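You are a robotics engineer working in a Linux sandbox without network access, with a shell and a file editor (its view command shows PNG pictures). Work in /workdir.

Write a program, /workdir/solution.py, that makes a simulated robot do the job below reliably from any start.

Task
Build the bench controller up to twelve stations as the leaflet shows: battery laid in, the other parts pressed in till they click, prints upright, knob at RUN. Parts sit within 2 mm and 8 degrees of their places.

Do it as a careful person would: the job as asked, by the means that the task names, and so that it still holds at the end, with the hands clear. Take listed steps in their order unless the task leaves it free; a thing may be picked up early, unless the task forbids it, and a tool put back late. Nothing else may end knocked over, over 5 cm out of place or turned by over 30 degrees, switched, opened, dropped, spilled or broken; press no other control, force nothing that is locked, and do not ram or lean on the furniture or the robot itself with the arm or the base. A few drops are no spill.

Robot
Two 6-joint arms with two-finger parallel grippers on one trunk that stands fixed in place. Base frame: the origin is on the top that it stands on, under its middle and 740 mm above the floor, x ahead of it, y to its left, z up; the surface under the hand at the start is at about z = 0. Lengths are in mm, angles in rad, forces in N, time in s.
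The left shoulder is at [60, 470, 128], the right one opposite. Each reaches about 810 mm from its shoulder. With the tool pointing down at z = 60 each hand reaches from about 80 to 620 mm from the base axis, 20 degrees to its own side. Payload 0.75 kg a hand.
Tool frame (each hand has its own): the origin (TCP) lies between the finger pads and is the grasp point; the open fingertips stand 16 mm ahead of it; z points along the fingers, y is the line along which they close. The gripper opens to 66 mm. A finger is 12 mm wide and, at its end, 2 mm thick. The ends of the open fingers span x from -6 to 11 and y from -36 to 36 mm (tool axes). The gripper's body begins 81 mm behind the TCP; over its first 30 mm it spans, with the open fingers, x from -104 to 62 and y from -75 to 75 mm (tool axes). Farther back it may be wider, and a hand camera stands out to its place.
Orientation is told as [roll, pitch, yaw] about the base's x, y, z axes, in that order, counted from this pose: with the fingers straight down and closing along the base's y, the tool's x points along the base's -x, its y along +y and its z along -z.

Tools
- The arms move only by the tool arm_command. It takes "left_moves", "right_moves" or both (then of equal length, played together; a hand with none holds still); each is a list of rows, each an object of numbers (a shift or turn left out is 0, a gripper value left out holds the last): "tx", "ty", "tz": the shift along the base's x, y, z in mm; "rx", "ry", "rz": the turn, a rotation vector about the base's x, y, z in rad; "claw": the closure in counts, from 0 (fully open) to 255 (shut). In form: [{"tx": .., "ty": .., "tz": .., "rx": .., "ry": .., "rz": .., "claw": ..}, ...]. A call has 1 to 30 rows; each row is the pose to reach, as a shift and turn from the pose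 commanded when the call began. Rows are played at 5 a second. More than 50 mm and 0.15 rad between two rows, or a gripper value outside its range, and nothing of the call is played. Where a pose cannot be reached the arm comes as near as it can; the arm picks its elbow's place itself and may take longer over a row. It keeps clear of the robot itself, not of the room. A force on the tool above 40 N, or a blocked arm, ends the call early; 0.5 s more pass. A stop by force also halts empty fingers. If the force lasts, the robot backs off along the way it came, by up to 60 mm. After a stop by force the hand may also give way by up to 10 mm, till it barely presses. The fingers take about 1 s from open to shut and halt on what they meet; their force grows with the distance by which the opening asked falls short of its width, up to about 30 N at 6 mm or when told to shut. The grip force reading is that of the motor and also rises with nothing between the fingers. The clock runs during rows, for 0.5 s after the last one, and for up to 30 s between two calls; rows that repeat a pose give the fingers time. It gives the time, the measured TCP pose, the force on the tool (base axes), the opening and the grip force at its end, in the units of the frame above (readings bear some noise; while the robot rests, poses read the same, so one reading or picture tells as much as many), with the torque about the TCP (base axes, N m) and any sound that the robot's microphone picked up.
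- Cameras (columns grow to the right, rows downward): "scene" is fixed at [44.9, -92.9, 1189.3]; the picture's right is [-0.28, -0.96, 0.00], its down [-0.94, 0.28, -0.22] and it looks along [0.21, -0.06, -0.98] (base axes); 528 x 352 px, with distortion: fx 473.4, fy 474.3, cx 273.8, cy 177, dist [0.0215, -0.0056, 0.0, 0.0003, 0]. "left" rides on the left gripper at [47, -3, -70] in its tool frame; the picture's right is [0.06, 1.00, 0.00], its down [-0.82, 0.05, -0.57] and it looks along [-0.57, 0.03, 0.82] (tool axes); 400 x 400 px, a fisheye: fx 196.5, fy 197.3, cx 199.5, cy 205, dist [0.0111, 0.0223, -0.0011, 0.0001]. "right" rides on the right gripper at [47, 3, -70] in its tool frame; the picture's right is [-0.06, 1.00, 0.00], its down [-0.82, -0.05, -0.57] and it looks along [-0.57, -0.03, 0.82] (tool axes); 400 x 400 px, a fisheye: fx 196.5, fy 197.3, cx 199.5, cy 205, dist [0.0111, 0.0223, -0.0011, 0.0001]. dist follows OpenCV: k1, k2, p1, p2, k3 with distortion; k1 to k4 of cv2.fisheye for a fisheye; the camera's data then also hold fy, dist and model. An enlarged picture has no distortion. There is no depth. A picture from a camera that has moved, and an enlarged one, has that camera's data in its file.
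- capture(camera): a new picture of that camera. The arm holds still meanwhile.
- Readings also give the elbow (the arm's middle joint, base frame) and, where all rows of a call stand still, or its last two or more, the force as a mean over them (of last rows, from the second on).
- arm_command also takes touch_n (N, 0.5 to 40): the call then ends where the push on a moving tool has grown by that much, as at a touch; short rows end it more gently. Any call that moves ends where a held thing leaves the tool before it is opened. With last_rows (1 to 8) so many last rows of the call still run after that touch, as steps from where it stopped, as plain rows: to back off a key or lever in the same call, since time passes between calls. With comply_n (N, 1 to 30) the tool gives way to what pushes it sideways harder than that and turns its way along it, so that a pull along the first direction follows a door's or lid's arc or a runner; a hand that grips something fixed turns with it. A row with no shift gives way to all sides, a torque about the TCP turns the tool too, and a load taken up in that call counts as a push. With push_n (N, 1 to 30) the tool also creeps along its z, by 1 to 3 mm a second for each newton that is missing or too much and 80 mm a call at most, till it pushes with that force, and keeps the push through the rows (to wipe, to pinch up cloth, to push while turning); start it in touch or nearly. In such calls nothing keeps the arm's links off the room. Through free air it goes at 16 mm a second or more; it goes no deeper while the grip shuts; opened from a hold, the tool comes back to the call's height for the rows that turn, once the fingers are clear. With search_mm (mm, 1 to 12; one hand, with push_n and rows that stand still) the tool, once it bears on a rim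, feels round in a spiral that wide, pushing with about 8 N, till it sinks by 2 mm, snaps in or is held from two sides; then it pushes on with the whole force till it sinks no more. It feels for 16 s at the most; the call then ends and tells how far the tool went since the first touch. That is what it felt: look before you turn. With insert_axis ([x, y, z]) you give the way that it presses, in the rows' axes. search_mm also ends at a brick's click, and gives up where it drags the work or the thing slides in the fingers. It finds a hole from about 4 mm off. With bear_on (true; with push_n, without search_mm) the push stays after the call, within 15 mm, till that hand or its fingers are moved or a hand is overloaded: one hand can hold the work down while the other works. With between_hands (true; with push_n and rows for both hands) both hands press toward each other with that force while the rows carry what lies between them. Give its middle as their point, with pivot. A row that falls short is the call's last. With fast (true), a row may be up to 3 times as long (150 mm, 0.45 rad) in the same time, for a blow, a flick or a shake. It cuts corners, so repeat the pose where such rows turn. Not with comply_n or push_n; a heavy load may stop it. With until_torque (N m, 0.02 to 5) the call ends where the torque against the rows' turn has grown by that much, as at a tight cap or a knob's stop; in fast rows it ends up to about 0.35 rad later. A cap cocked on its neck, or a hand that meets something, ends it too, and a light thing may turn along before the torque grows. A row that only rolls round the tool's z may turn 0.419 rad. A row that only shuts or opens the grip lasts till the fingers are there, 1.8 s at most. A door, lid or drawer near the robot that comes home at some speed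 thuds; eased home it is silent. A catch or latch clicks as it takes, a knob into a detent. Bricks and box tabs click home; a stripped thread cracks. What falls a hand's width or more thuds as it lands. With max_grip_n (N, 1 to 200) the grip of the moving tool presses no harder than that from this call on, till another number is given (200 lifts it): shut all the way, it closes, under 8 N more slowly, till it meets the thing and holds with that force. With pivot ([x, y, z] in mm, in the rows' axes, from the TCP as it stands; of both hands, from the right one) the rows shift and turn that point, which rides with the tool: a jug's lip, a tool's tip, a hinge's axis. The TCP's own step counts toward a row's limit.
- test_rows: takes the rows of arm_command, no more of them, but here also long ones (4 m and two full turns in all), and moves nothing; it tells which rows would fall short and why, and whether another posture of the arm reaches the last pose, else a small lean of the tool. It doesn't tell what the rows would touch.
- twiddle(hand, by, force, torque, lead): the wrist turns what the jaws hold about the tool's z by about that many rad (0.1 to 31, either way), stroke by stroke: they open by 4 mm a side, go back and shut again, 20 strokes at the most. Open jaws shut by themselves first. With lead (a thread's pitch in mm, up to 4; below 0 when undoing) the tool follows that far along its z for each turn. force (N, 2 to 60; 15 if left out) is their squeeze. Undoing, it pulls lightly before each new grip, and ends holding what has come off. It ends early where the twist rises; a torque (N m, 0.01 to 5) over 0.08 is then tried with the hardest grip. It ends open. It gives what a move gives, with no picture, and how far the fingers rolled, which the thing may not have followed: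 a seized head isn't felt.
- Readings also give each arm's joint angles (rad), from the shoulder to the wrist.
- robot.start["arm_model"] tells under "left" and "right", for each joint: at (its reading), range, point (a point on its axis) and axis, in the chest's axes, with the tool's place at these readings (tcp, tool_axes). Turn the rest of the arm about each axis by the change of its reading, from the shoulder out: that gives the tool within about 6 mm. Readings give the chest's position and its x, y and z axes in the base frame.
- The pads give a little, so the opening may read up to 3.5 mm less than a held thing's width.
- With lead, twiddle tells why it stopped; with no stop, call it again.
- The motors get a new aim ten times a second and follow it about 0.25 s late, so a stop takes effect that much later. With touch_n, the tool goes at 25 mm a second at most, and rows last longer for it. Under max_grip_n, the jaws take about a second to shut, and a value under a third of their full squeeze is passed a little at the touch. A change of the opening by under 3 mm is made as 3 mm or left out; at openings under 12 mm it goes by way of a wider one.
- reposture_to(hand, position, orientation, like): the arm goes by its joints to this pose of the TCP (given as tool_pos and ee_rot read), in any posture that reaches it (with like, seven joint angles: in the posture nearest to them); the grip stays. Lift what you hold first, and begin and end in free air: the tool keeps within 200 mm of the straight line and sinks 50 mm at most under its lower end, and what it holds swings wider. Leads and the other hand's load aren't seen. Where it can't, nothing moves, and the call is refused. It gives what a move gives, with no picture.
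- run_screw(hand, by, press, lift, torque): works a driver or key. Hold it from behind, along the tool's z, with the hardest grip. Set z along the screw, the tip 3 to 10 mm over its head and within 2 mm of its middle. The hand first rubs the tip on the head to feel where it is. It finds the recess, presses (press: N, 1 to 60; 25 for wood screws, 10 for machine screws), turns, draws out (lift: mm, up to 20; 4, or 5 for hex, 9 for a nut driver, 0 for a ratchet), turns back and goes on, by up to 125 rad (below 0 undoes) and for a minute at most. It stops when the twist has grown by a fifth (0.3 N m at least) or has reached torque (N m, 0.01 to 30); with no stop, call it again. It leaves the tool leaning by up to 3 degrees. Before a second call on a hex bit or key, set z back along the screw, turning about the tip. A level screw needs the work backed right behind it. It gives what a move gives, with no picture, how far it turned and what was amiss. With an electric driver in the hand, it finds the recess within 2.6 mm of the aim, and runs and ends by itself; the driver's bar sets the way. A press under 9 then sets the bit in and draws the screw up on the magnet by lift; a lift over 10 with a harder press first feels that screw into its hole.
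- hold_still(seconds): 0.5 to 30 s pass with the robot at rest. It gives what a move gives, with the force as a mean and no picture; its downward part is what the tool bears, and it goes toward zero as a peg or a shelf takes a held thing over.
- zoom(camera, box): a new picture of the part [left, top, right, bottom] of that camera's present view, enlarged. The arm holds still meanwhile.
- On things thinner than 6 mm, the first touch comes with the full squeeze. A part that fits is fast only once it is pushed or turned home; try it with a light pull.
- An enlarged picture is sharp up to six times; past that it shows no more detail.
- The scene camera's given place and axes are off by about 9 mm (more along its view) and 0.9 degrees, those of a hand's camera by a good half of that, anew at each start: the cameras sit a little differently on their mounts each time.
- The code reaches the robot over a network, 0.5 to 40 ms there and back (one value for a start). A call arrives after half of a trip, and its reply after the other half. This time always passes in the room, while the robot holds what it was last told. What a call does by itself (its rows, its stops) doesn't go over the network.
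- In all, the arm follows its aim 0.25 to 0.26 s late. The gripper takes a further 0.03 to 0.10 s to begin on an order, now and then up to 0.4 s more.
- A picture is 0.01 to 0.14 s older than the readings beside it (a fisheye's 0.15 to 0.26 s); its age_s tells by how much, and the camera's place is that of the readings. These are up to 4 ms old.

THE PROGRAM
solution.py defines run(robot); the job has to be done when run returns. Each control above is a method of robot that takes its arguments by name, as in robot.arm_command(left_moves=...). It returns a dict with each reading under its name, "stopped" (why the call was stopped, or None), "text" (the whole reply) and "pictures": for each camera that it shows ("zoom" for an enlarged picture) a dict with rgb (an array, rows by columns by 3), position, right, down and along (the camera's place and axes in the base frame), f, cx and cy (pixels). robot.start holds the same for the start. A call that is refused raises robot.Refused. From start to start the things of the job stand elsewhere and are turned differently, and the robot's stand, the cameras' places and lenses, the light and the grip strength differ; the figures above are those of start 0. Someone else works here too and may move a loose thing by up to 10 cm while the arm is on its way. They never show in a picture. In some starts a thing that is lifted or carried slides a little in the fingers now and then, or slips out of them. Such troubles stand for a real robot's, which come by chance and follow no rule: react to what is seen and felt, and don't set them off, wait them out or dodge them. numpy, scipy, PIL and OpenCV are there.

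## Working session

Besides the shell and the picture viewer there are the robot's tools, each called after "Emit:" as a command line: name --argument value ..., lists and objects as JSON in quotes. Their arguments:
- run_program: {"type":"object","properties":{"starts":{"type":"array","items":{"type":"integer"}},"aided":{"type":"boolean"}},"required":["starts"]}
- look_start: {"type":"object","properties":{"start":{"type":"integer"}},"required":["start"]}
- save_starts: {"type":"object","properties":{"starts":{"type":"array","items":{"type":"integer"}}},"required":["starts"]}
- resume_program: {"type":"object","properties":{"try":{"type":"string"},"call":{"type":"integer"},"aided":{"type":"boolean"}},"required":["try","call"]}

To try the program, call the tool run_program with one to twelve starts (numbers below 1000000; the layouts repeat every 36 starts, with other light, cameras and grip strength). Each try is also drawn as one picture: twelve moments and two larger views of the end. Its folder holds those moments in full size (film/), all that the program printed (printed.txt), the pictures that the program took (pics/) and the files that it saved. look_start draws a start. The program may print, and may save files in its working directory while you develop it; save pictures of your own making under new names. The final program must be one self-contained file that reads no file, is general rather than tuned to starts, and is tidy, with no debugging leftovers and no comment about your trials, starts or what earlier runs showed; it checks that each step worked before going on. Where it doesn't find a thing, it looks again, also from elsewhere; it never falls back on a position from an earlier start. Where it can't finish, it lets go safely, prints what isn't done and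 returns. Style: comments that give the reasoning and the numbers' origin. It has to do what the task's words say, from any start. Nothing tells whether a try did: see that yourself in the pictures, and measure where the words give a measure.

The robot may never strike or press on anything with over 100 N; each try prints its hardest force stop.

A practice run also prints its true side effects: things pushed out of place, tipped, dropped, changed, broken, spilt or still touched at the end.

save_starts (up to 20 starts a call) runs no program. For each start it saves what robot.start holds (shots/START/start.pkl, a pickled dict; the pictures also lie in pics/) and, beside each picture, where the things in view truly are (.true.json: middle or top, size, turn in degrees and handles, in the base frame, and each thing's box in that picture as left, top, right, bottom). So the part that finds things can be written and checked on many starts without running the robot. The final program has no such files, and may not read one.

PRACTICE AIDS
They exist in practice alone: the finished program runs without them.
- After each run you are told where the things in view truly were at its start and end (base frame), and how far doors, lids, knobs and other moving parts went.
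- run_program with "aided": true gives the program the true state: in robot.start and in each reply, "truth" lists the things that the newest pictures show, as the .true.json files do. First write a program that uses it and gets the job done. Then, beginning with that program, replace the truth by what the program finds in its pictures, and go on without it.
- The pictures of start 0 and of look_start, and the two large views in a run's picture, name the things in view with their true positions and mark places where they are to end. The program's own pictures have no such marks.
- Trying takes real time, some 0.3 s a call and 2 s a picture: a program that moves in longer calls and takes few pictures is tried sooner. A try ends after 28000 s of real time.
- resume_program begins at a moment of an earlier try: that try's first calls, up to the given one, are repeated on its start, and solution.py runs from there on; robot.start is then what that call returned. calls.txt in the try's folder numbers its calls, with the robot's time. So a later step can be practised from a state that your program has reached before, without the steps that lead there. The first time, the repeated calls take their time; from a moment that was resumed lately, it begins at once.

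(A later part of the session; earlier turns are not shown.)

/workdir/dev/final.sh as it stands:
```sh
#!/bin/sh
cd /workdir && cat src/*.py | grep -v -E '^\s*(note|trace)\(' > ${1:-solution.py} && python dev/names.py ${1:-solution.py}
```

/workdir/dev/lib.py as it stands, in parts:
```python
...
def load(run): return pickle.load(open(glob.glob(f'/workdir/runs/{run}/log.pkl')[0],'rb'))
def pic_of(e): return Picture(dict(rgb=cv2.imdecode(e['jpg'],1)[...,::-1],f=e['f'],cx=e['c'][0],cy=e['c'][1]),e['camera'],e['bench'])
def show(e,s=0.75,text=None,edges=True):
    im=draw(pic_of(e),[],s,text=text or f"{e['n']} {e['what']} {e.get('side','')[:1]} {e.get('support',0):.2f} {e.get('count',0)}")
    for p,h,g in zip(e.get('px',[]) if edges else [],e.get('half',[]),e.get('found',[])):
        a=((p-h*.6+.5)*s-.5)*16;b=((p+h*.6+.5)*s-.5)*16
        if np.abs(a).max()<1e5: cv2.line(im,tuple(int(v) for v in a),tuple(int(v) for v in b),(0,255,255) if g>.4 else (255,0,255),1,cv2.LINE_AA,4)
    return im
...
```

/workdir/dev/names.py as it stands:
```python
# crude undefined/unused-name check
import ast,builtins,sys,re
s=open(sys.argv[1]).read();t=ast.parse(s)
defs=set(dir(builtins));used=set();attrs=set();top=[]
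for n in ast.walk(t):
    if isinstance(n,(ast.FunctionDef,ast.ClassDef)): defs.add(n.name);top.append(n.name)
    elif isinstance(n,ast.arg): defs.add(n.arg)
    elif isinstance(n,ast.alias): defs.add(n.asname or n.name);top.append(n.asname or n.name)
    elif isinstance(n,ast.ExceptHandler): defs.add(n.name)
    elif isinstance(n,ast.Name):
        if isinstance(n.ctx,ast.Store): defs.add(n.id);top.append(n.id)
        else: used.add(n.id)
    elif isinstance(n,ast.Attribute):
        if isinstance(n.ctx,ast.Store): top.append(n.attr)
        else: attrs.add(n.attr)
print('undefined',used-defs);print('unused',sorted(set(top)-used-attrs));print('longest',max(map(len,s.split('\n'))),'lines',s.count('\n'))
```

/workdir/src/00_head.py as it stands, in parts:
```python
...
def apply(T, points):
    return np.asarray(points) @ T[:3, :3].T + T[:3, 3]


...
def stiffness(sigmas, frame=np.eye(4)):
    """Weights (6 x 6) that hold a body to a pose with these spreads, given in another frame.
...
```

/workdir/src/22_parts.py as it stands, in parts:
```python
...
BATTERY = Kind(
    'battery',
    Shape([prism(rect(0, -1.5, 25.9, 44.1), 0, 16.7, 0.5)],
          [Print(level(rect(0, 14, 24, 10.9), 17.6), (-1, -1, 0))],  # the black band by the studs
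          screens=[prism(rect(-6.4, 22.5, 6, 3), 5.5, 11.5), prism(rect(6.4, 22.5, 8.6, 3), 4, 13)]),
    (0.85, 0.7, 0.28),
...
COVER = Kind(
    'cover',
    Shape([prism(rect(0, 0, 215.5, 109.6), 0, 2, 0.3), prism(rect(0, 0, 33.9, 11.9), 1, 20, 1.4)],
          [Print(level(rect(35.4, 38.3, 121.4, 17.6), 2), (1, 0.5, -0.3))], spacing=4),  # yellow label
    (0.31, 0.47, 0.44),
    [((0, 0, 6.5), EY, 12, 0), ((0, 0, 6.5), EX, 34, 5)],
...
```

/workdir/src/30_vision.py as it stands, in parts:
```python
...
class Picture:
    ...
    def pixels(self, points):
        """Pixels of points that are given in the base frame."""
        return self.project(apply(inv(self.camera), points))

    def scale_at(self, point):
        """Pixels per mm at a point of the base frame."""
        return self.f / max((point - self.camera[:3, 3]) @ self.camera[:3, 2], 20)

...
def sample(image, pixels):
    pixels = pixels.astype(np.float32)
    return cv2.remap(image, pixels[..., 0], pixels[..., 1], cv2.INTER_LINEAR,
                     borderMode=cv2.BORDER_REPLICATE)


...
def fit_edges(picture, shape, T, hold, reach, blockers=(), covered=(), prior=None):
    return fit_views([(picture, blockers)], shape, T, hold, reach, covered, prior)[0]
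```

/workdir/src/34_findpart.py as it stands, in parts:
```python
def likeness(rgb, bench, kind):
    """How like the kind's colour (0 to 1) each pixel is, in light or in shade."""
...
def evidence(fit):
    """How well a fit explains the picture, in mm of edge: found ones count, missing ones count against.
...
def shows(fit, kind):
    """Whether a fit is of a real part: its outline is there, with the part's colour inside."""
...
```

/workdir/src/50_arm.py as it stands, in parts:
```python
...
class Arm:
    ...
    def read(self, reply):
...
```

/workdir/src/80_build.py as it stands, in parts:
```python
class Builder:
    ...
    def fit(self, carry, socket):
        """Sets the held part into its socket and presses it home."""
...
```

```bash
cd /workdir && export OMP_NUM_THREADS=1; dev/final.sh; cp -r src tmp/src_031; sed -n '/CARRY fuse/,/DONE cap 1/p' runs/031_start84/trace.txt | cut -c1-230; echo; grep -B8 -A12 "SETBACK" runs/031_start85/trace.txt | cut -c1-200; echo;  grep -B4 -A3 "did not get round" runs/031_start58/trace.txt | cut -c1-200
```

```text
undefined set()
unused ['_', '__init__', 'run', 'vote']
longest 119 lines 2294
 748 1002.8 CARRY fuse left w 30 [294.2 492.    7.9] -> [415. 360.   0.] tilts [39, 51] lead 23
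 752 1012.8 second look True 40.341576018452116
 755 1017.4 plan cost 8.0
 755 1017.4 CARRY fuse left w 30 [293.8 491.1   7.3] -> [415. 360.   0.] tilts [39, 51] lead 67
 761 1026.9 pre 0.83 [-0.3 -0.   0.2  0.   0.   0.3] miss [-6.   3.2 18.8] 48.0
 762 1027.7    > left hand out of reach, approached as far as the arm can: row 1 (row 1: the arm would meet the robot's body; short by 3.0 mm and 0.0 rad)
 762 1027.7 SETBACK fuse the left arm fell short
 763 1029.4 plan cost 14.0
 763 1029.4 CARRY fuse left w 30 [294.  491.3   8.2] -> [415. 360.   0.] tilts [39, 51] lead 0
 766 1033.6 second look True 17.020072242965192
 769 1038.2 plan cost 13.7
 769 1038.2 CARRY fuse left w 30 [293.7 491.1   7.3] -> [415. 360.   0.] tilts [39, 51] lead 33
 775 1047.6 pre 0.84 [ 0.2  0.  -0.   0.   0.   0.3] miss [-5.6  4.6 19.4] 48.0
 776 1048.6    > left hand out of reach, approached as far as the arm can: row 2 (row 2: the arm would meet the robot's body; short by 8.0 mm and 0.0 rad)
 776 1048.6 SETBACK fuse the left arm fell short
 777 1050.3 plan cost 9.8
 777 1050.3 CARRY fuse left w 30 [294.3 491.5   8. ] -> [109.1  99.8   8. ] tilts [0, 0] lead 0
 781 1070.9 second look True 43.21590758559663
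 784 1074.8 plan cost 9.8
 784 1074.8 CARRY fuse left w 30 [294.  490.5   7.7] -> [109.1  99.8   8. ] tilts [1, 0] lead 76
 790 1095.1 pre 0.82 [-0.  -0.1  0.  -0.1 -0.1 -0.3] miss [-0.4  1.3 19.1] 48.0
 792 1097.6 shut 28.9 33.2 [-0.2 -0.  -0.9]
 795 1105.7 put [-0.   0.2 -0.2  0.2  0.1 -0.2] 3.4
 799 1109.4 plan cost 6.4
 799 1109.4 CARRY fuse left w 30 [ 99.6 105.7   7.8] -> [400. 330.   0.] tilts [39, 51] lead 50
 806 1123.8 pre 0.81 [-0.1  0.2  0.1 -0.  -0.   0.2] miss [-6.2  3.1 21.1] 48.0
 808 1126.3 shut 28.9 33.1 [-0.3  0.  -0.2]
 812 1137.2 put [-2.2 -0.3 -0.   0.2  0.4 -0.3] 4.9
 816 1140.8 plan cost 1.6
 816 1140.8 CARRY fuse left w 30 [398.  329.7  10.4] -> [318.3 103.3  46.1] tilts [13, 13] lead 38
 823 1151.3 pre 0.78 [ 0.2  0.2 -0.1  0.1 -0.  -0.1] miss [ 0.   1.3 20.6] 48.0
 825 1154.0 shut 28.9 33.4 [ 0.2 -0.  -0. ]
 827 1155.0 learn 0.72 [-0.1 -0.  -0.5  0.1  0.  -0.5]
 833 1165.8 held 0.97 shift 0.34
 834 1165.8 socket 0.91 115 [ 0.2 -0.2  0.2 -0.   0.  -0. ]
 835 1167.3 near [-0.3  0.  10.9 -0.1  0.3 -0.1]
 836 1168.8 press 0 [-0.2 -0.2 -0.  -0.3  0.  -0.2] [1.4, -1.4, 4.3]
 837 1169.5 press 6 [ 0.1 -0.5 -0.3 -0.4 -0.2 -0.3] [2.1, -4.4, 15.4]
 838 1170.3 press 12 [ 0.2 -0.6 -0.5 -0.6 -0.3 -0.3] [1.1, -2.6, 17.9]
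 839 1171.0    > heard: snap
 839 1171.0 press 18 [ 0.1 -0.3 -1.3 -0.4 -0.3 -0.1] [3.4, -4.4, 27.0]
 842 1174.4 DONE fuse snap False
 843 1176.1 plan cost 2.8
 843 1176.1 CARRY common terminal right w 16 [ 284.4 -337.6    9.1] -> [271.3 103.3  58.1] tilts [13, 13] lead 38
 851 1191.2 pre 0.72 [-0.2  0.2  0.1  0.  -0.1 -0.2] miss [-2.6  1.  21.1] 33.9
 853 1194.0 shut 14.8 32.4 [ 0.2 -0.   0.2]
 855 1195.0 learn 0.70 [-0.4  0.1  0.1  0.  -0.  -0.1]
 861 1207.2 held 1.00 shift 0.00
 862 1207.2 socket 0.84 138 [0.1 0.2 0.2 0.  0.1 0. ]
 864 1209.2 near [ 0.2  0.  11.4 -0.1 -0.2  0.1]
 865 1210.7 press 0 [ 0.3  0.2  0.7  0.2 -0.1  0.2] [5.6, 14.7, 2.0]
 866 1211.4 press 6 [ 0.1 -0.5  0.4  0.1  0.1  0.2] [1.8, 5.8, 4.4]
 867 1212.2 press 12 [-0.  -0.5  0.4  0.5 -0.1  0.2] [2.6, 8.1, 3.2]
 868 1213.0 press 18 [-0.1 -0.5  0.4  0.5 -0.1  0.2] [4.7, 14.2, 10.9]
 869 1213.7 press 24 [-0.3 -0.4  0.2  0.5 -0.1  0.2] [1.7, 8.5, 14.8]
 870 1214.4    > heard: snap
 870 1214.4 press 30 [-0.2  0.  -1.   0.6 -0.2  0.2] [2.7, 10.8, 16.5]
 873 1218.0 DONE common terminal snap False
 873 1218.0 plan cost 5.2
 873 1218.0 CARRY sensor link left w 22 [159.4 387.4   8.7] -> [357.2 157.3  68.1] tilts [26, 26] lead 54
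 880 1230.8 pre 0.88 [-0.1  0.1 -0.1 -0.   0.  -0.1] miss [ 1.5 -3.6 20.4] 41.0
 882 1233.5 shut 20.7 33.2 [-0.2  0.  -0.1]
 884 1234.5 learn 0.86 [-0.1 -0.  -0.1 -0.1  0.   0.1]
 889 1243.0 held 0.91 shift 0.00
 890 1243.0 socket 0.88 135 [ 0.3 -0.1  0.1 -0.  -0.1 -0. ]
 891 1244.5 near [ 0.  -0.3 11.3  0.2 -0.1  0. ]
 892 1246.0 press 0 [-0.6 -0.4  3.3  0.3 -0.2 -0.2] [-5.7, 3.5, 13.6]
 893 1246.7 press 6 [-0.6 -0.3  3.1  0.  -0.3 -0.2] [-2.4, 0.7, 18.4]
 894 1249.1    > heard: snap
 894 1249.1 press 12 [-0.4  0.2 -0.8  0.2 -0.2 -0.1] [0.2, -1.0, 16.3]
 897 1252.5 DONE sensor link snap False
 897 1252.5 plan cost 1.7
 897 1252.5 CARRY battery left w 26 [531.  186.4   8.5] -> [420.7 157.4  68.1] tilts [13, 13] lead 85
 903 1259.6 pre 0.78 [-0.1  0.1 -0.4 -0.1  0.   0.1] miss [ 2.8  1.3 23.4] 43.7
 908 1264.6 shut 25.0 32.8 [-0.1  0.   0.5]
 910 1265.6 learn 0.78 [-0.9 -0.2  0.3  0.1 -0.   0.4]
 915 1272.7 held 1.02 shift 0.00
 916 1272.7 socket 0.86 177 [ 0.6 -0.2 -0.2 -0.3  0.  -0. ]
 917 1274.2 near [-0.4 -0.3 12.6  0.4 -0.1 -0.1]
 918 1275.9 press 0 [-0.1  0.4  1.4 -0.  -0.5 -0.2] [1.8, -1.5, 2.0]
 919 1276.6 press 6 [-0.1  0.5 -0.1 -0.  -0.2 -0.1] [-2.4, 3.7, 6.3]
 932 1293.1 lies [-0.1 -0.3 -0.1 -0.   0.7  0.4] [(0.69, False), (0.64, False), (0.57, False)]
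 932 1293.1 DONE battery  True
 932 1293.1 SETBACK battery the battery is not home
 968 1336.9 rummage battery [419.  156.8  78. ] [417.  156.8  90. ] 0.82 [419.1 157.2  76.1] ev 502 2
1015 1396.5 rummage battery [409.2 142.4  78. ] [415.2 158.4  88. ] 0.70 [418.9 157.3  76.1] ev 600 3
1015 1396.5 plan cost 0.4
1015 1396.5 CARRY battery left w 26 [418.9 157.3  76.1] -> [145.    1.5   0. ] tilts [0, 0] lead 0
1020 1415.1 shut 25.0 33.3 [-0.  -0.   0.2]
1023 1422.7 put [ 0.6  1.3  0.4  0.2 -0.1  0. ] 1.9
1027 1426.5 plan cost 1.1
1027 1426.5 CARRY battery left w 26 [145.7   1.6   8.2] -> [420.7 157.4  68.1] tilts [0, 0] lead 120
1033 1431.3 pre 0.84 [-0.1  0.  -0.1 -0.  -0.  -0. ] miss [ 0.5 -1.2 24.5] 44.1
1035 1434.0 shut 25.0 33.4 [-0.1  0.  -0.7]
1037 1435.0 learn 0.80 [-0.5 -0.1 -0.3  0.  -0.   0.1]
1042 1442.9 held 0.88 shift 0.00
1043 1442.9 socket 0.83 107 [ 0.5 -0.3 -0.2  0.   0.   0.1]
1044 1444.3 near [ 0.3 -0.5 11.5 -0.2 -0.1  0.1]
1045 1445.9 press 0 [-0.2  0.6  0.6  0.2 -0.  -0. ] [-1.0, 0.8, 2.5]
1057 1460.2 lies [-0.5 -0.1  0.3  0.1  2.2  0.3] [(0.74, True), (0.52, False), (0.57, False)]
1057 1460.2 DONE battery  False
1057 1460.2 plan cost 1.4
1057 1460.2 CARRY cap 1 left w 24 [577.9 332.8   7.9] -> [310.2 157.3  68.1] tilts [0, 0] lead 44
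1064 1471.3 pre 0.81 [ 0.1 -0.1  0.1 -0.   0.   0. ] miss [ 0.7 -0.7 20.6] 42.1
1066 1474.0 shut 22.2 32.9 [-0.4 -0.   0.4]
1068 1475.1 learn 0.78 [-0.4  0.1 -0.7  0.  -0.   0.3]
1074 1485.9 held 1.02 shift 1.74
1075 1485.9 socket 0.77 108 [ 0.4  0.  -0.3  0.   0.1 -0. ]
1076 1487.4 near [ 0.6 -0.3  9.9  0.  -0.1  0.2]
1077 1488.9 press 0 [ 0.3  0.   0.6 -0.1 -0.1  0.1] [0.6, -0.8, 2.6]
1078 1489.6 press 6 [ 0.4  0.1  0.1  0.1 -0.2  0.2] [2.2, -2.5, 12.8]
1079 1490.3    > heard: snap
1079 1490.3 press 12 [ 0.4 -0.3 -0.9  0.1 -0.2  0.1] [2.0, -4.2, 16.4]
1082 1493.8 DONE cap 1 snap False

 995 1312.7    > heard: snap
 995 1312.7 press 12 [ 0.4  0.2 -0.1  0.1 -0.1  0. ] [1.9, -3.3, 14.9]
 998 1316.9 DONE cap 1 snap False
 998 1316.9 plan cost 1.4
 998 1316.9 CARRY cap 2 left w 24 [540.6 279.1   7.9] -> [269.7 158.6  68.1] tilts [0, 0] lead 49
1005 1327.0 pre 0.82 [-0.  -0.2  0.2 -0.   0.  -0. ] miss [ 0.1  0.8 18.8] 42.0
1007 1329.7 shut 22.1 29.9 [-0.3 -0.   0.1]
1009 1330.8 learn 0.41 [-0.2  0.2 -0.2  0.   0.   0. ]
1009 1330.8 SETBACK cap 2 the cap sits askew in the fingers
1014 1337.5 put [-1.  -0.1  0.4 -0.1 -0.2  0. ] 0.2
1018 1341.2 plan cost 1.4
1018 1341.2 CARRY cap 2 left w 24 [539.5 277.6   7.5] -> [269.7 158.6  68.1] tilts [0, 0] lead 93
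1024 1346.6 pre 0.83 [-0.1  0.1  0.2  0.  -0.  -0. ] miss [ 1.5  1.  25.1] 42.0
1027 1350.0 shut 22.1 30.1 [0.7 0.  0. ]
1029 1351.0 learn 0.82 [-0.6  0.2 -0.2 -0.   0.  -0. ]
1036 1366.2 held 1.01 shift 1.54
1037 1366.2 socket 0.89 78 [-0.   0.1 -0.1 -0.  -0.  -0. ]
1038 1367.6 near [-0.2  0.2  9.9  0.  -0.1 -0.1]
1039 1369.1 press 0 [-0.3 -0.3  0.5  0.1  0.  -0.1] [-1.4, 0.4, 2.0]
1040 1369.9 press 6 [-0.2 -0.4  0.  -0.1 -0.2  0. ] [0.4, -1.5, 13.3]
1041 1370.6 press 12 [-0.3 -0.2 -0.1 -0.1 -0.2 -0. ] [1.6, -1.8, 18.5]

 573  760.6 DONE terminal 4 snap False
 573  760.6 plan cost 9.5
 573  760.6 CARRY terminal 5 left w 20 [535.7  42.6   9.3] -> [145.   0.   0.] tilts [13, 13] lead 56
 580  775.0 pre 0.66 [ 0.  -0.1 -0.4  0.1  0.1 -1. ] miss [-0.3  2.3 22.5] 26.9
 585  779.5 SETBACK terminal 5 the fingers did not get round the green block
 586  781.2 plan cost 15.6
 586  781.2 CARRY terminal 5 left w 20 [535.7  43.6   8.6] -> [145.   0.   0.] tilts [13, 13] lead 0
 589  785.2 second look True 23.761166861587647
```

```bash
cd /workdir && cat src/34_findpart.py; grep -h " lies " runs/0[23]*/trace.txt | grep -v otherwise | cut -c12-170
```

```text
def likeness(rgb, bench, kind):
    """How like the kind's colour (0 to 1) each pixel is, in light or in shade."""
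    colour = (rgb + 4) / bench
    brightness = np.linalg.norm(colour, axis=-1) / np.linalg.norm(kind.colour)
    hue_error = np.linalg.norm(unit(colour) - unit(kind.colour), axis=-1)
    # Glare pales a colour, so the stronger it is the more it may differ.
    allowed = 0.07 + 0.25 * np.linalg.norm(unit(kind.colour) - unit(LIGHTER))
    return np.clip(2.5 - 2 * hue_error / allowed, 0, 1) * np.clip((2.0 - brightness) / 0.5, 0, 1)


def evidence(fit):
    """How well a fit explains the picture, in mm of edge: found ones count, missing ones count against.

    An outline always shows, while a crease between like faces often doesn't. Bold prints count
    double, as they tell ways of lying apart that have the same outline.
    """
    if not fit.count:
        return -1.0
    edges = fit.edges
    length = 2 * np.linalg.norm(edges.half, axis=1) / edges.picture.scale_at(fit.T[:3, 3])
    return length @ np.select([edges.outline, edges.shape.bold[edges.index]],
                              [fit.found - 0.35, 2 * fit.found - 0.5], fit.found - 0.15)


def rough_poses(picture, kind, foot, reach, blockers, most=12):
    """The likeliest ways that a part lies within reach (mm) of foot, by the edges' directions."""
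    shape, scale = kind.shape, 24 / kind.shape.radius  # a turn of 10 degrees is then 4 px at most
    shift, centre = round(reach * scale), foot + EZ * shape.middle[2]
    # The picture is redrawn as if the camera looked straight at the place.
    half = 36 + shift
    along = centre - picture.camera[:3, 3]
    right = unit(np.cross(picture.camera[:3, 1], along))
    camera = pose(picture.camera[:3, 3], np.c_[right, np.cross(unit(along), right), unit(along)])
    f = scale * np.linalg.norm(along)
    u, v = np.meshgrid(*[(np.arange(2 * half + 1) - half) / f] * 2)
    blurred = cv2.GaussianBlur(picture.rgb, (0, 0), max(0.4 * picture.scale_at(centre) / scale, 0.3))
    rgb = sample(blurred, picture.pixels(apply(camera, np.dstack([u, v, np.ones_like(u)]))))
    small = Picture(dict(rgb=rgb, f=f, cx=half, cy=half), camera)
    gx, gy = cv2.Sobel(rgb, -1, 1, 0) / 8, cv2.Sobel(rgb, -1, 0, 1) / 8
    layers = []
    for angle in np.arange(12) * math.pi / 12:
        across = ((gx * math.cos(angle) + gy * math.sin(angle)) ** 2).sum(2)
        lengthwise = (gx * gx + gy * gy).sum(2) - across
        layers.append(cv2.blur(across / (across + 8 * lengthwise + 40), (3, 3)))
    layers.append(likeness(rgb, picture.bench, kind))
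    windows = np.lib.stride_tricks.sliding_window_view(np.array(layers), (2 * shift + 1,) * 2, (1, 2))

    def gather(layer, pixels, weights):
        x, y = np.clip(np.round(pixels).astype(int) - shift, 0, 72).T
        return np.tensordot(weights.astype(np.float32), windows[layer, y, x], 1)

    poses = []
    for rest in kind.rests:
        turns = []
        for yaw in np.arange(0, 10 if kind.is_round and abs(rest[2, 2]) > 0.9 else 360, 10) * DEG:
            T = pose(foot, turn(EZ * yaw)) @ rest
            edges = Edges(small, shape, T, blockers)
            length = np.linalg.norm(edges.half, axis=1)
            layer = np.round(np.arctan2(*edges.normal.T[::-1]) * 12 / math.pi).astype(int) % 12
            rim, out = edges.pixels[edges.outline], 1.5 * edges.normal[edges.outline]
            score = (gather(layer, edges.pixels, length) - 0.3 * length.sum()
                     + 0.5 * gather(12, rim - out, length[edges.outline])
                     - 0.5 * gather(12, rim + out, length[edges.outline]))
            _, best, _, at = cv2.minMaxLoc(score)
            turns.append((best, pose(small.on_level(np.array(at) + 36.0, centre[2]) - centre) @ T))
        poses += [t for i, t in enumerate(turns)
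                  if t[0] >= max(turns[i - 1][0], turns[(i + 1) % len(turns)][0])]
    return [T for _, T in sorted(poses, key=lambda p: -p[0])[:most]]


def fit_lying(picture, kind, T, blockers, reach=2.5, slack=0.3):
    """Fits a part that rests on something level; slack (mm) is how well its height is known."""
    about_middle = pose(-apply(T, kind.shape.middle)) @ T
    hold = stiffness([10, 10, slack, 0.01 * slack, 0.01 * slack, 0.2], about_middle)
    hold = np.vstack([hold, [0, 0, 0, 0, 0, 1e3 * kind.is_round]])  # no picture tells a round part's spin
    return fit_edges(picture, kind.shape, T, hold, reach * picture.scale_at(T[:3, 3]), blockers)


def find_part(picture, kind, foot, reach, blockers=(), slack=0.3):
    """Fits of the ways that a part near foot may lie, the best first."""
    fits = [fit_lying(picture, kind, T, blockers, max(2, kind.shape.radius / 9), slack)
            for T in rough_poses(picture, kind, foot, reach, blockers)]
    if kind is COVER:  # its long edges hold a fit even where that has slid along them by 2 cm
        fits = [max((fit_lying(picture, kind, fit.T @ pose(EX * shift), blockers, slack=slack)
                     for shift in range(-21, 22, 3)), key=evidence) for fit in sorted(fits, key=evidence)[-4:]]
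    return sorted(fits, key=evidence, reverse=True)


def shows(fit, kind):
    """Whether a fit is of a real part: its outline is there, with the part's colour inside."""
    if evidence(fit) < 20 or fit.edges.outline.sum() < 8:
        return False
    edges, picture = fit.edges, fit.edges.picture
    rim = picture.pixels(apply(fit.T, edges.points[edges.outline]))
    out = 1.5 * picture.scale_at(fit.T[:3, 3]) * edges.normal[edges.outline]
    inside, outside = sample(picture.rgb, np.array([rim - out, rim + out]))
    if kind is WHITE_BLOCK and np.median(inside / picture.bench) < 0.42:  # black has the same hue
        return False
    if kind is BATTERY and likeness(outside, picture.bench, COVER).mean() > 0.3:  # the cover's yellow label
        return False
    enough = 0.4 if evidence(fit) > 90 else 0.5  # chance fits of the small parts stay under 80 mm
    return fit.found[edges.outline].mean() > enough and likeness(inside, picture.bench, kind).mean() > 0.3


def spots(view, seen, bench, kind):
    """Rows and columns where a top view (2 mm a pixel) may show a part, the likeliest first."""
    if kind is KNOB:  # it is as black as a module, and told from one in the close picture
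        return []
    if kind is WHITE_BLOCK:  # it has the bench's colour, but the bench has no fine detail
        grey = view.mean(2) / bench.mean()
        like = np.minimum(np.abs(cv2.GaussianBlur(grey, (0, 0), 0.8) - cv2.GaussianBlur(grey, (0, 0), 2)) * 40, 1)
    else:
        like = likeness(view, bench, kind)
    like, size = (like * seen).astype(np.float32), kind.shape.radius / 2
    score = cv2.GaussianBlur(like, (0, 0), 0.3 * size) - cv2.GaussianBlur(like, (0, 0), 1.3 * size)
    peaks = np.argwhere((score == ndimage.maximum_filter(score, round(2 * size))) & (score > 0.3))
    return sorted(map(tuple, peaks), key=lambda peak: -score[peak])[:2 if kind is WHITE_BLOCK else 8]


 lies [-0.5 -0.2  1.4  0.5 -2.   0.1] [(0.64, False), (0.67, True), (0.72, True)]
 lies [-0.3 -0.1  1.2  0.3 -1.9  0.7] [(0.76, True), (0.59, False), (0.69, True)]
 lies [ 0.4 -0.3  0.9  0.1 -2.3 -0.5] [(0.75, True), (0.56, False), (0.46, False)]
 lies [-0.4 -0.2  0.9 -1.4 -0.1  0.5] [(0.64, True), (0.71, True), (0.4, False)]
 lies [-0.2  0.6  0.4  1.1  0.2 -0. ] [(0.78, True), (0.56, True), (0.51, False)]
 lies [-0.   0.5 -0.2  0.4 -2.  -0.5] [(0.7, True), (0.53, False), (0.34, False)]
 lies [ 0.2 -0.7  0.4  0.3 -2.  -0.4] [(0.61, True), (0.67, False), (0.62, True)]
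 lies [-0.4  0.1 -0.   1.  -0.7  0.8] [(0.8, True), (0.55, False), (0.51, False)]
 lies [-0.6 -0.7 -0.  -1.3  2.3 -0. ] [(0.65, True), (0.62, True), (0.67, True)]
 lies [-0.4  0.7  0.1 -1.1 -0.4 -0.3] [(0.56, True), (0.52, False), (0.4, False)]
 lies [-0.3 -0.6 -0.2 -0.5  0.9  0.8] [(0.76, True), (0.51, False), (0.43, False)]
 lies [-0.7 -0.4  0.7 -1.9  0.6  0.3] [(0.62, True), (0.58, True), (0.44, False)]
 lies [-0.5 -0.4  0.2 -2.   1.7  0.2] [(0.83, True), (0.54, False), (0.58, False)]
 lies [-0.5  0.5 -0.2  0.8 -0.5  0.5] [(0.84, True), (0.59, False), (0.53, False)]
 lies [-0.1 -0.2  0.2  0.4 -0.7  0.2] [(0.71, True), (0.74, True), (0.62, False)]
 lies [-0.6 -0.5  1.  -1.1  0.7 -0.1] [(0.71, True), (0.56, False), (0.57, True)]
 lies [ 0.  -0.4 -0.4  0.4 -1.7 -0.5] [(0.72, True), (0.57, False), (0.64, False)]
 lies [-0.  -0.4  0.   0.1 -1.9  0.1] [(0.85, True), (0.71, False), (0.65, False)]
 lies [ 0.4 -0.6 -0.1 -1.4  1.3  0.3] [(0.62, True), (0.6, True), (0.59, False)]
 lies [-0.3 -0.1 -0.2  0.9 -1.1  0. ] [(0.79, True), (0.56, False), (0.5, False)]
 lies [-0.2 -0.8 -0.1 -0.  -1.8 -0.4] [(0.63, True), (0.65, False), (0.63, True)]
 lies [ 0.2 -0.2  0.4  1.7  2.6 -0.2] [(0.76, True), (0.67, True), (0.6, False)]
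 lies [ 0.   0.7 -0.2  1.1 -0.9  0.5] [(0.8, True), (0.65, False), (0.6, False)]
 lies [-0.8 -0.8 -0.2 -1.6  1.2  0.3] [(0.71, True), (0.68, False), (0.49, False)]
 lies [ 0.2  0.4 -0.4  0.6 -0.9 -0.1] [(0.78, True), (0.57, False), (0.5, False)]
 lies [-0.6  0.2 -0.3 -1.1  0.7  0.7] [(0.83, True), (0.58, True), (0.61, False)]
 lies [-0.6 -0.2  0.  -0.2 -1.2 -0.1] [(0.71, True), (0.74, False), (0.66, False)]
 lies [-0.4 -0.  -0.3  0.7 -1.5 -0.1] [(0.77, True), (0.62, False), (0.48, False)]
 lies [0.1 0.9 0.3 0.4 0.7 1. ] [(0.62, True), (0.58, False), (0.51, True)]
 lies [-0.7  0.6 -0.1  1.1 -0.2  0.1] [(0.8, True), (0.63, False), (0.56, False)]
 lies [-0.3  0.4  0.2  0.3 -2.3 -0.1] [(0.76, True), (0.47, False), (0.61, False)]
 lies [-0.4 -0.4 -0.3  0.1  0.5 -0.2] [(0.85, True), (0.62, False), (0.67, False)]
 lies [-0.5 -1.1 -0.2 -2.6  1.5  0.1] [(0.68, True), (0.62, True), (0.48, False)]
 lies [-0.6 -0.1 -0.3  1.6  0.9  0.1] [(0.77, True), (0.45, False), (0.62, False)]
 lies [-0.1 -0.3 -0.1 -0.   0.7  0.4] [(0.69, False), (0.64, False), (0.57, False)]
 lies [-0.5 -0.1  0.3  0.1  2.2  0.3] [(0.74, True), (0.52, False), (0.57, False)]
 lies [-0.3  0.4 -0.5  1.4 -0.6  0.1] [(0.74, True), (0.64, False), (0.52, False)]
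```

```bash
cd /workdir && export OMP_NUM_THREADS=1; cat dev/w.py; cat > tmp/v.py <<'E'
exec(open('/workdir/dev/ds.py').read())
L=load('031_start84')
E=[e for e in L if e['what']=='lies']
cv2.imwrite('/workdir/tmp/m.png',np.vstack([np.hstack([show(e,1.0) for e in E[i:i+3]]) for i in(0,3)]))
print([e['bench'] for e in E])
E
python tmp/v.py
```

```text
exec(open('/workdir/dev/lib.py').read())
# usage: w.py cols px run:n,n,n run:n ...
a=sys.argv;ims=[]
for s in a[3:]:
    r,ns=s.split(':');L=load(r)
    for n in ns.split(','):
        for e in L:
            if 'jpg' in e and e['n']==abs(int(n)): ims.append(show(e,int(a[2])/max(pic_of(e).size),edges=int(n)>0));break
cv2.imwrite('/workdir/tmp/m.png',mont(ims,int(a[1])))
[array([157.16, 155.53, 136.31], dtype=float32), array([157.16, 155.53, 136.31], dtype=float32), array([157.16, 155.53, 136.31], dtype=float32), array([148.38, 146.96, 128.62], dtype=float32), array([148.38, 146.96, 128.62], dtype=float32), array([148.38, 146.96, 128.62], dtype=float32)]
```

View /workdir/tmp/m.png

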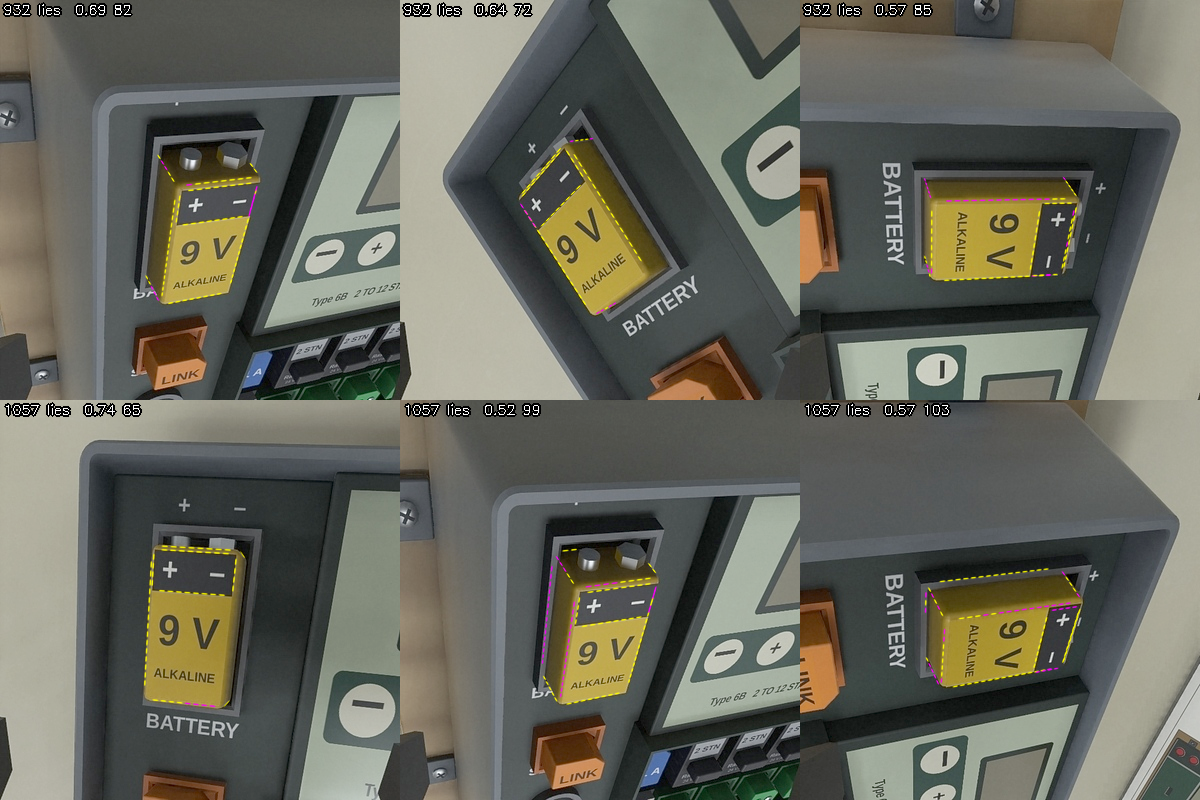

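```bash
cd /workdir && export OMP_NUM_THREADS=1; cat > tmp/v.py <<'E'
exec(open('/workdir/dev/ds.py').read())
for r in sorted(glob.glob('/workdir/runs/031*')+glob.glob('/workdir/runs/029*')+glob.glob('/workdir/runs/024*')):
  L=load(r.split('/')[-1]);out=[]
  for e in [e for e in L if e['what']=='lies']:
    p=pic_of(e);fit=fit_edges(p,BATTERY.shape,e['T'],stiffness([.01]*3+[.001]*3),1.5);edges=fit.edges
    rim = p.pixels(apply(fit.T, edges.points[edges.outline]))
    o = 1.5 * p.scale_at(fit.T[:3, 3]) * edges.normal[edges.outline]
    inside, outside = sample(p.rgb, np.array([rim - o, rim + o]))
    out.append('%d ev%3.0f cov%.2f out%.2f in%.2f'%(shows(fit,BATTERY),evidence(fit),likeness(outside,p.bench,COVER).mean(),fit.found[edges.outline].mean(),likeness(inside,p.bench,BATTERY).mean()))
  print(r[-8:],' | '.join(out))
E
python tmp/v.py
```

```text
start118 1 ev143 cov0.01 out0.83 in0.87 | 0 ev130 cov0.38 out0.79 in0.57 | 0 ev 90 cov0.46 out0.57 in0.40
_start72 1 ev 86 cov0.00 out0.61 in0.84 | 0 ev 60 cov0.12 out0.47 in0.55 | 1 ev 75 cov0.20 out0.61 in0.62
_start73 1 ev145 cov0.01 out0.79 in0.76 | 0 ev 74 cov0.50 out0.46 in0.49 | 0 ev 49 cov0.21 out0.37 in0.40
_start75 1 ev 92 cov0.01 out0.66 in0.76 | 0 ev100 cov0.31 out0.51 in0.53 | 1 ev112 cov0.09 out0.49 in0.66
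_start76 1 ev131 cov0.01 out0.72 in0.72 | 0 ev 87 cov0.15 out0.48 in0.62 | 0 ev 75 cov0.37 out0.48 in0.41
_start89 1 ev151 cov0.00 out0.74 in0.77 | 0 ev112 cov0.39 out0.64 in0.52 | 0 ev 82 cov0.34 out0.57 in0.40
start125 1 ev157 cov0.00 out0.81 in0.80 | 1 ev 61 cov0.19 out0.52 in0.53 | 0 ev109 cov0.32 out0.60 in0.68
_start56 1 ev137 cov0.17 out0.51 in0.69 | 1 ev135 cov0.23 out0.75 in0.80 | 1 ev114 cov0.28 out0.74 in0.52
_start58 1 ev148 cov0.01 out0.74 in0.78 | 0 ev 94 cov0.36 out0.57 in0.53 | 0 ev 69 cov0.27 out0.50 in0.43
_start84 1 ev104 cov0.26 out0.55 in0.68 | 0 ev 73 cov0.30 out0.48 in0.58 | 1 ev 69 cov0.21 out0.72 in0.80
_start85 1 ev150 cov0.02 out0.77 in0.78 | 0 ev 89 cov0.38 out0.44 in0.51 | 1 ev 88 cov0.28 out0.70 in0.62
start121 1 ev143 cov0.05 out0.76 in0.78 | 0 ev 51 cov0.32 out0.53 in0.57 | 0 ev 83 cov0.39 out0.59 in0.53
start125 1 ev159 cov0.01 out0.83 in0.79 | 0 ev 80 cov0.22 out0.46 in0.54 | 0 ev130 cov0.33 out0.75 in0.49
_start56 1 ev130 cov0.15 out0.57 in0.54 | 1 ev103 cov0.15 out0.74 in0.80 | 0 ev 85 cov0.31 out0.56 in0.51
_start58 1 ev149 cov0.01 out0.71 in0.74 | 0 ev 73 cov0.39 out0.64 in0.52 | 0 ev 96 cov0.37 out0.70 in0.50
_start84 1 ev107 cov0.29 out0.46 in0.55 | 1 ev 87 cov0.30 out0.53 in0.54 | 0 ev 68 cov0.28 out0.50 in0.53 | 1 ev108 cov0.15 out0.67 in0.94 | 1 ev 93 cov0.23 out0.57 in0.55 | 0 ev 85 cov0.52 out0.66 in0.50
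_start85 1 ev143 cov0.02 out0.68 in0.79 | 0 ev103 cov0.37 out0.60 in0.54 | 1 ev 76 cov0.29 out0.73 in0.57
```

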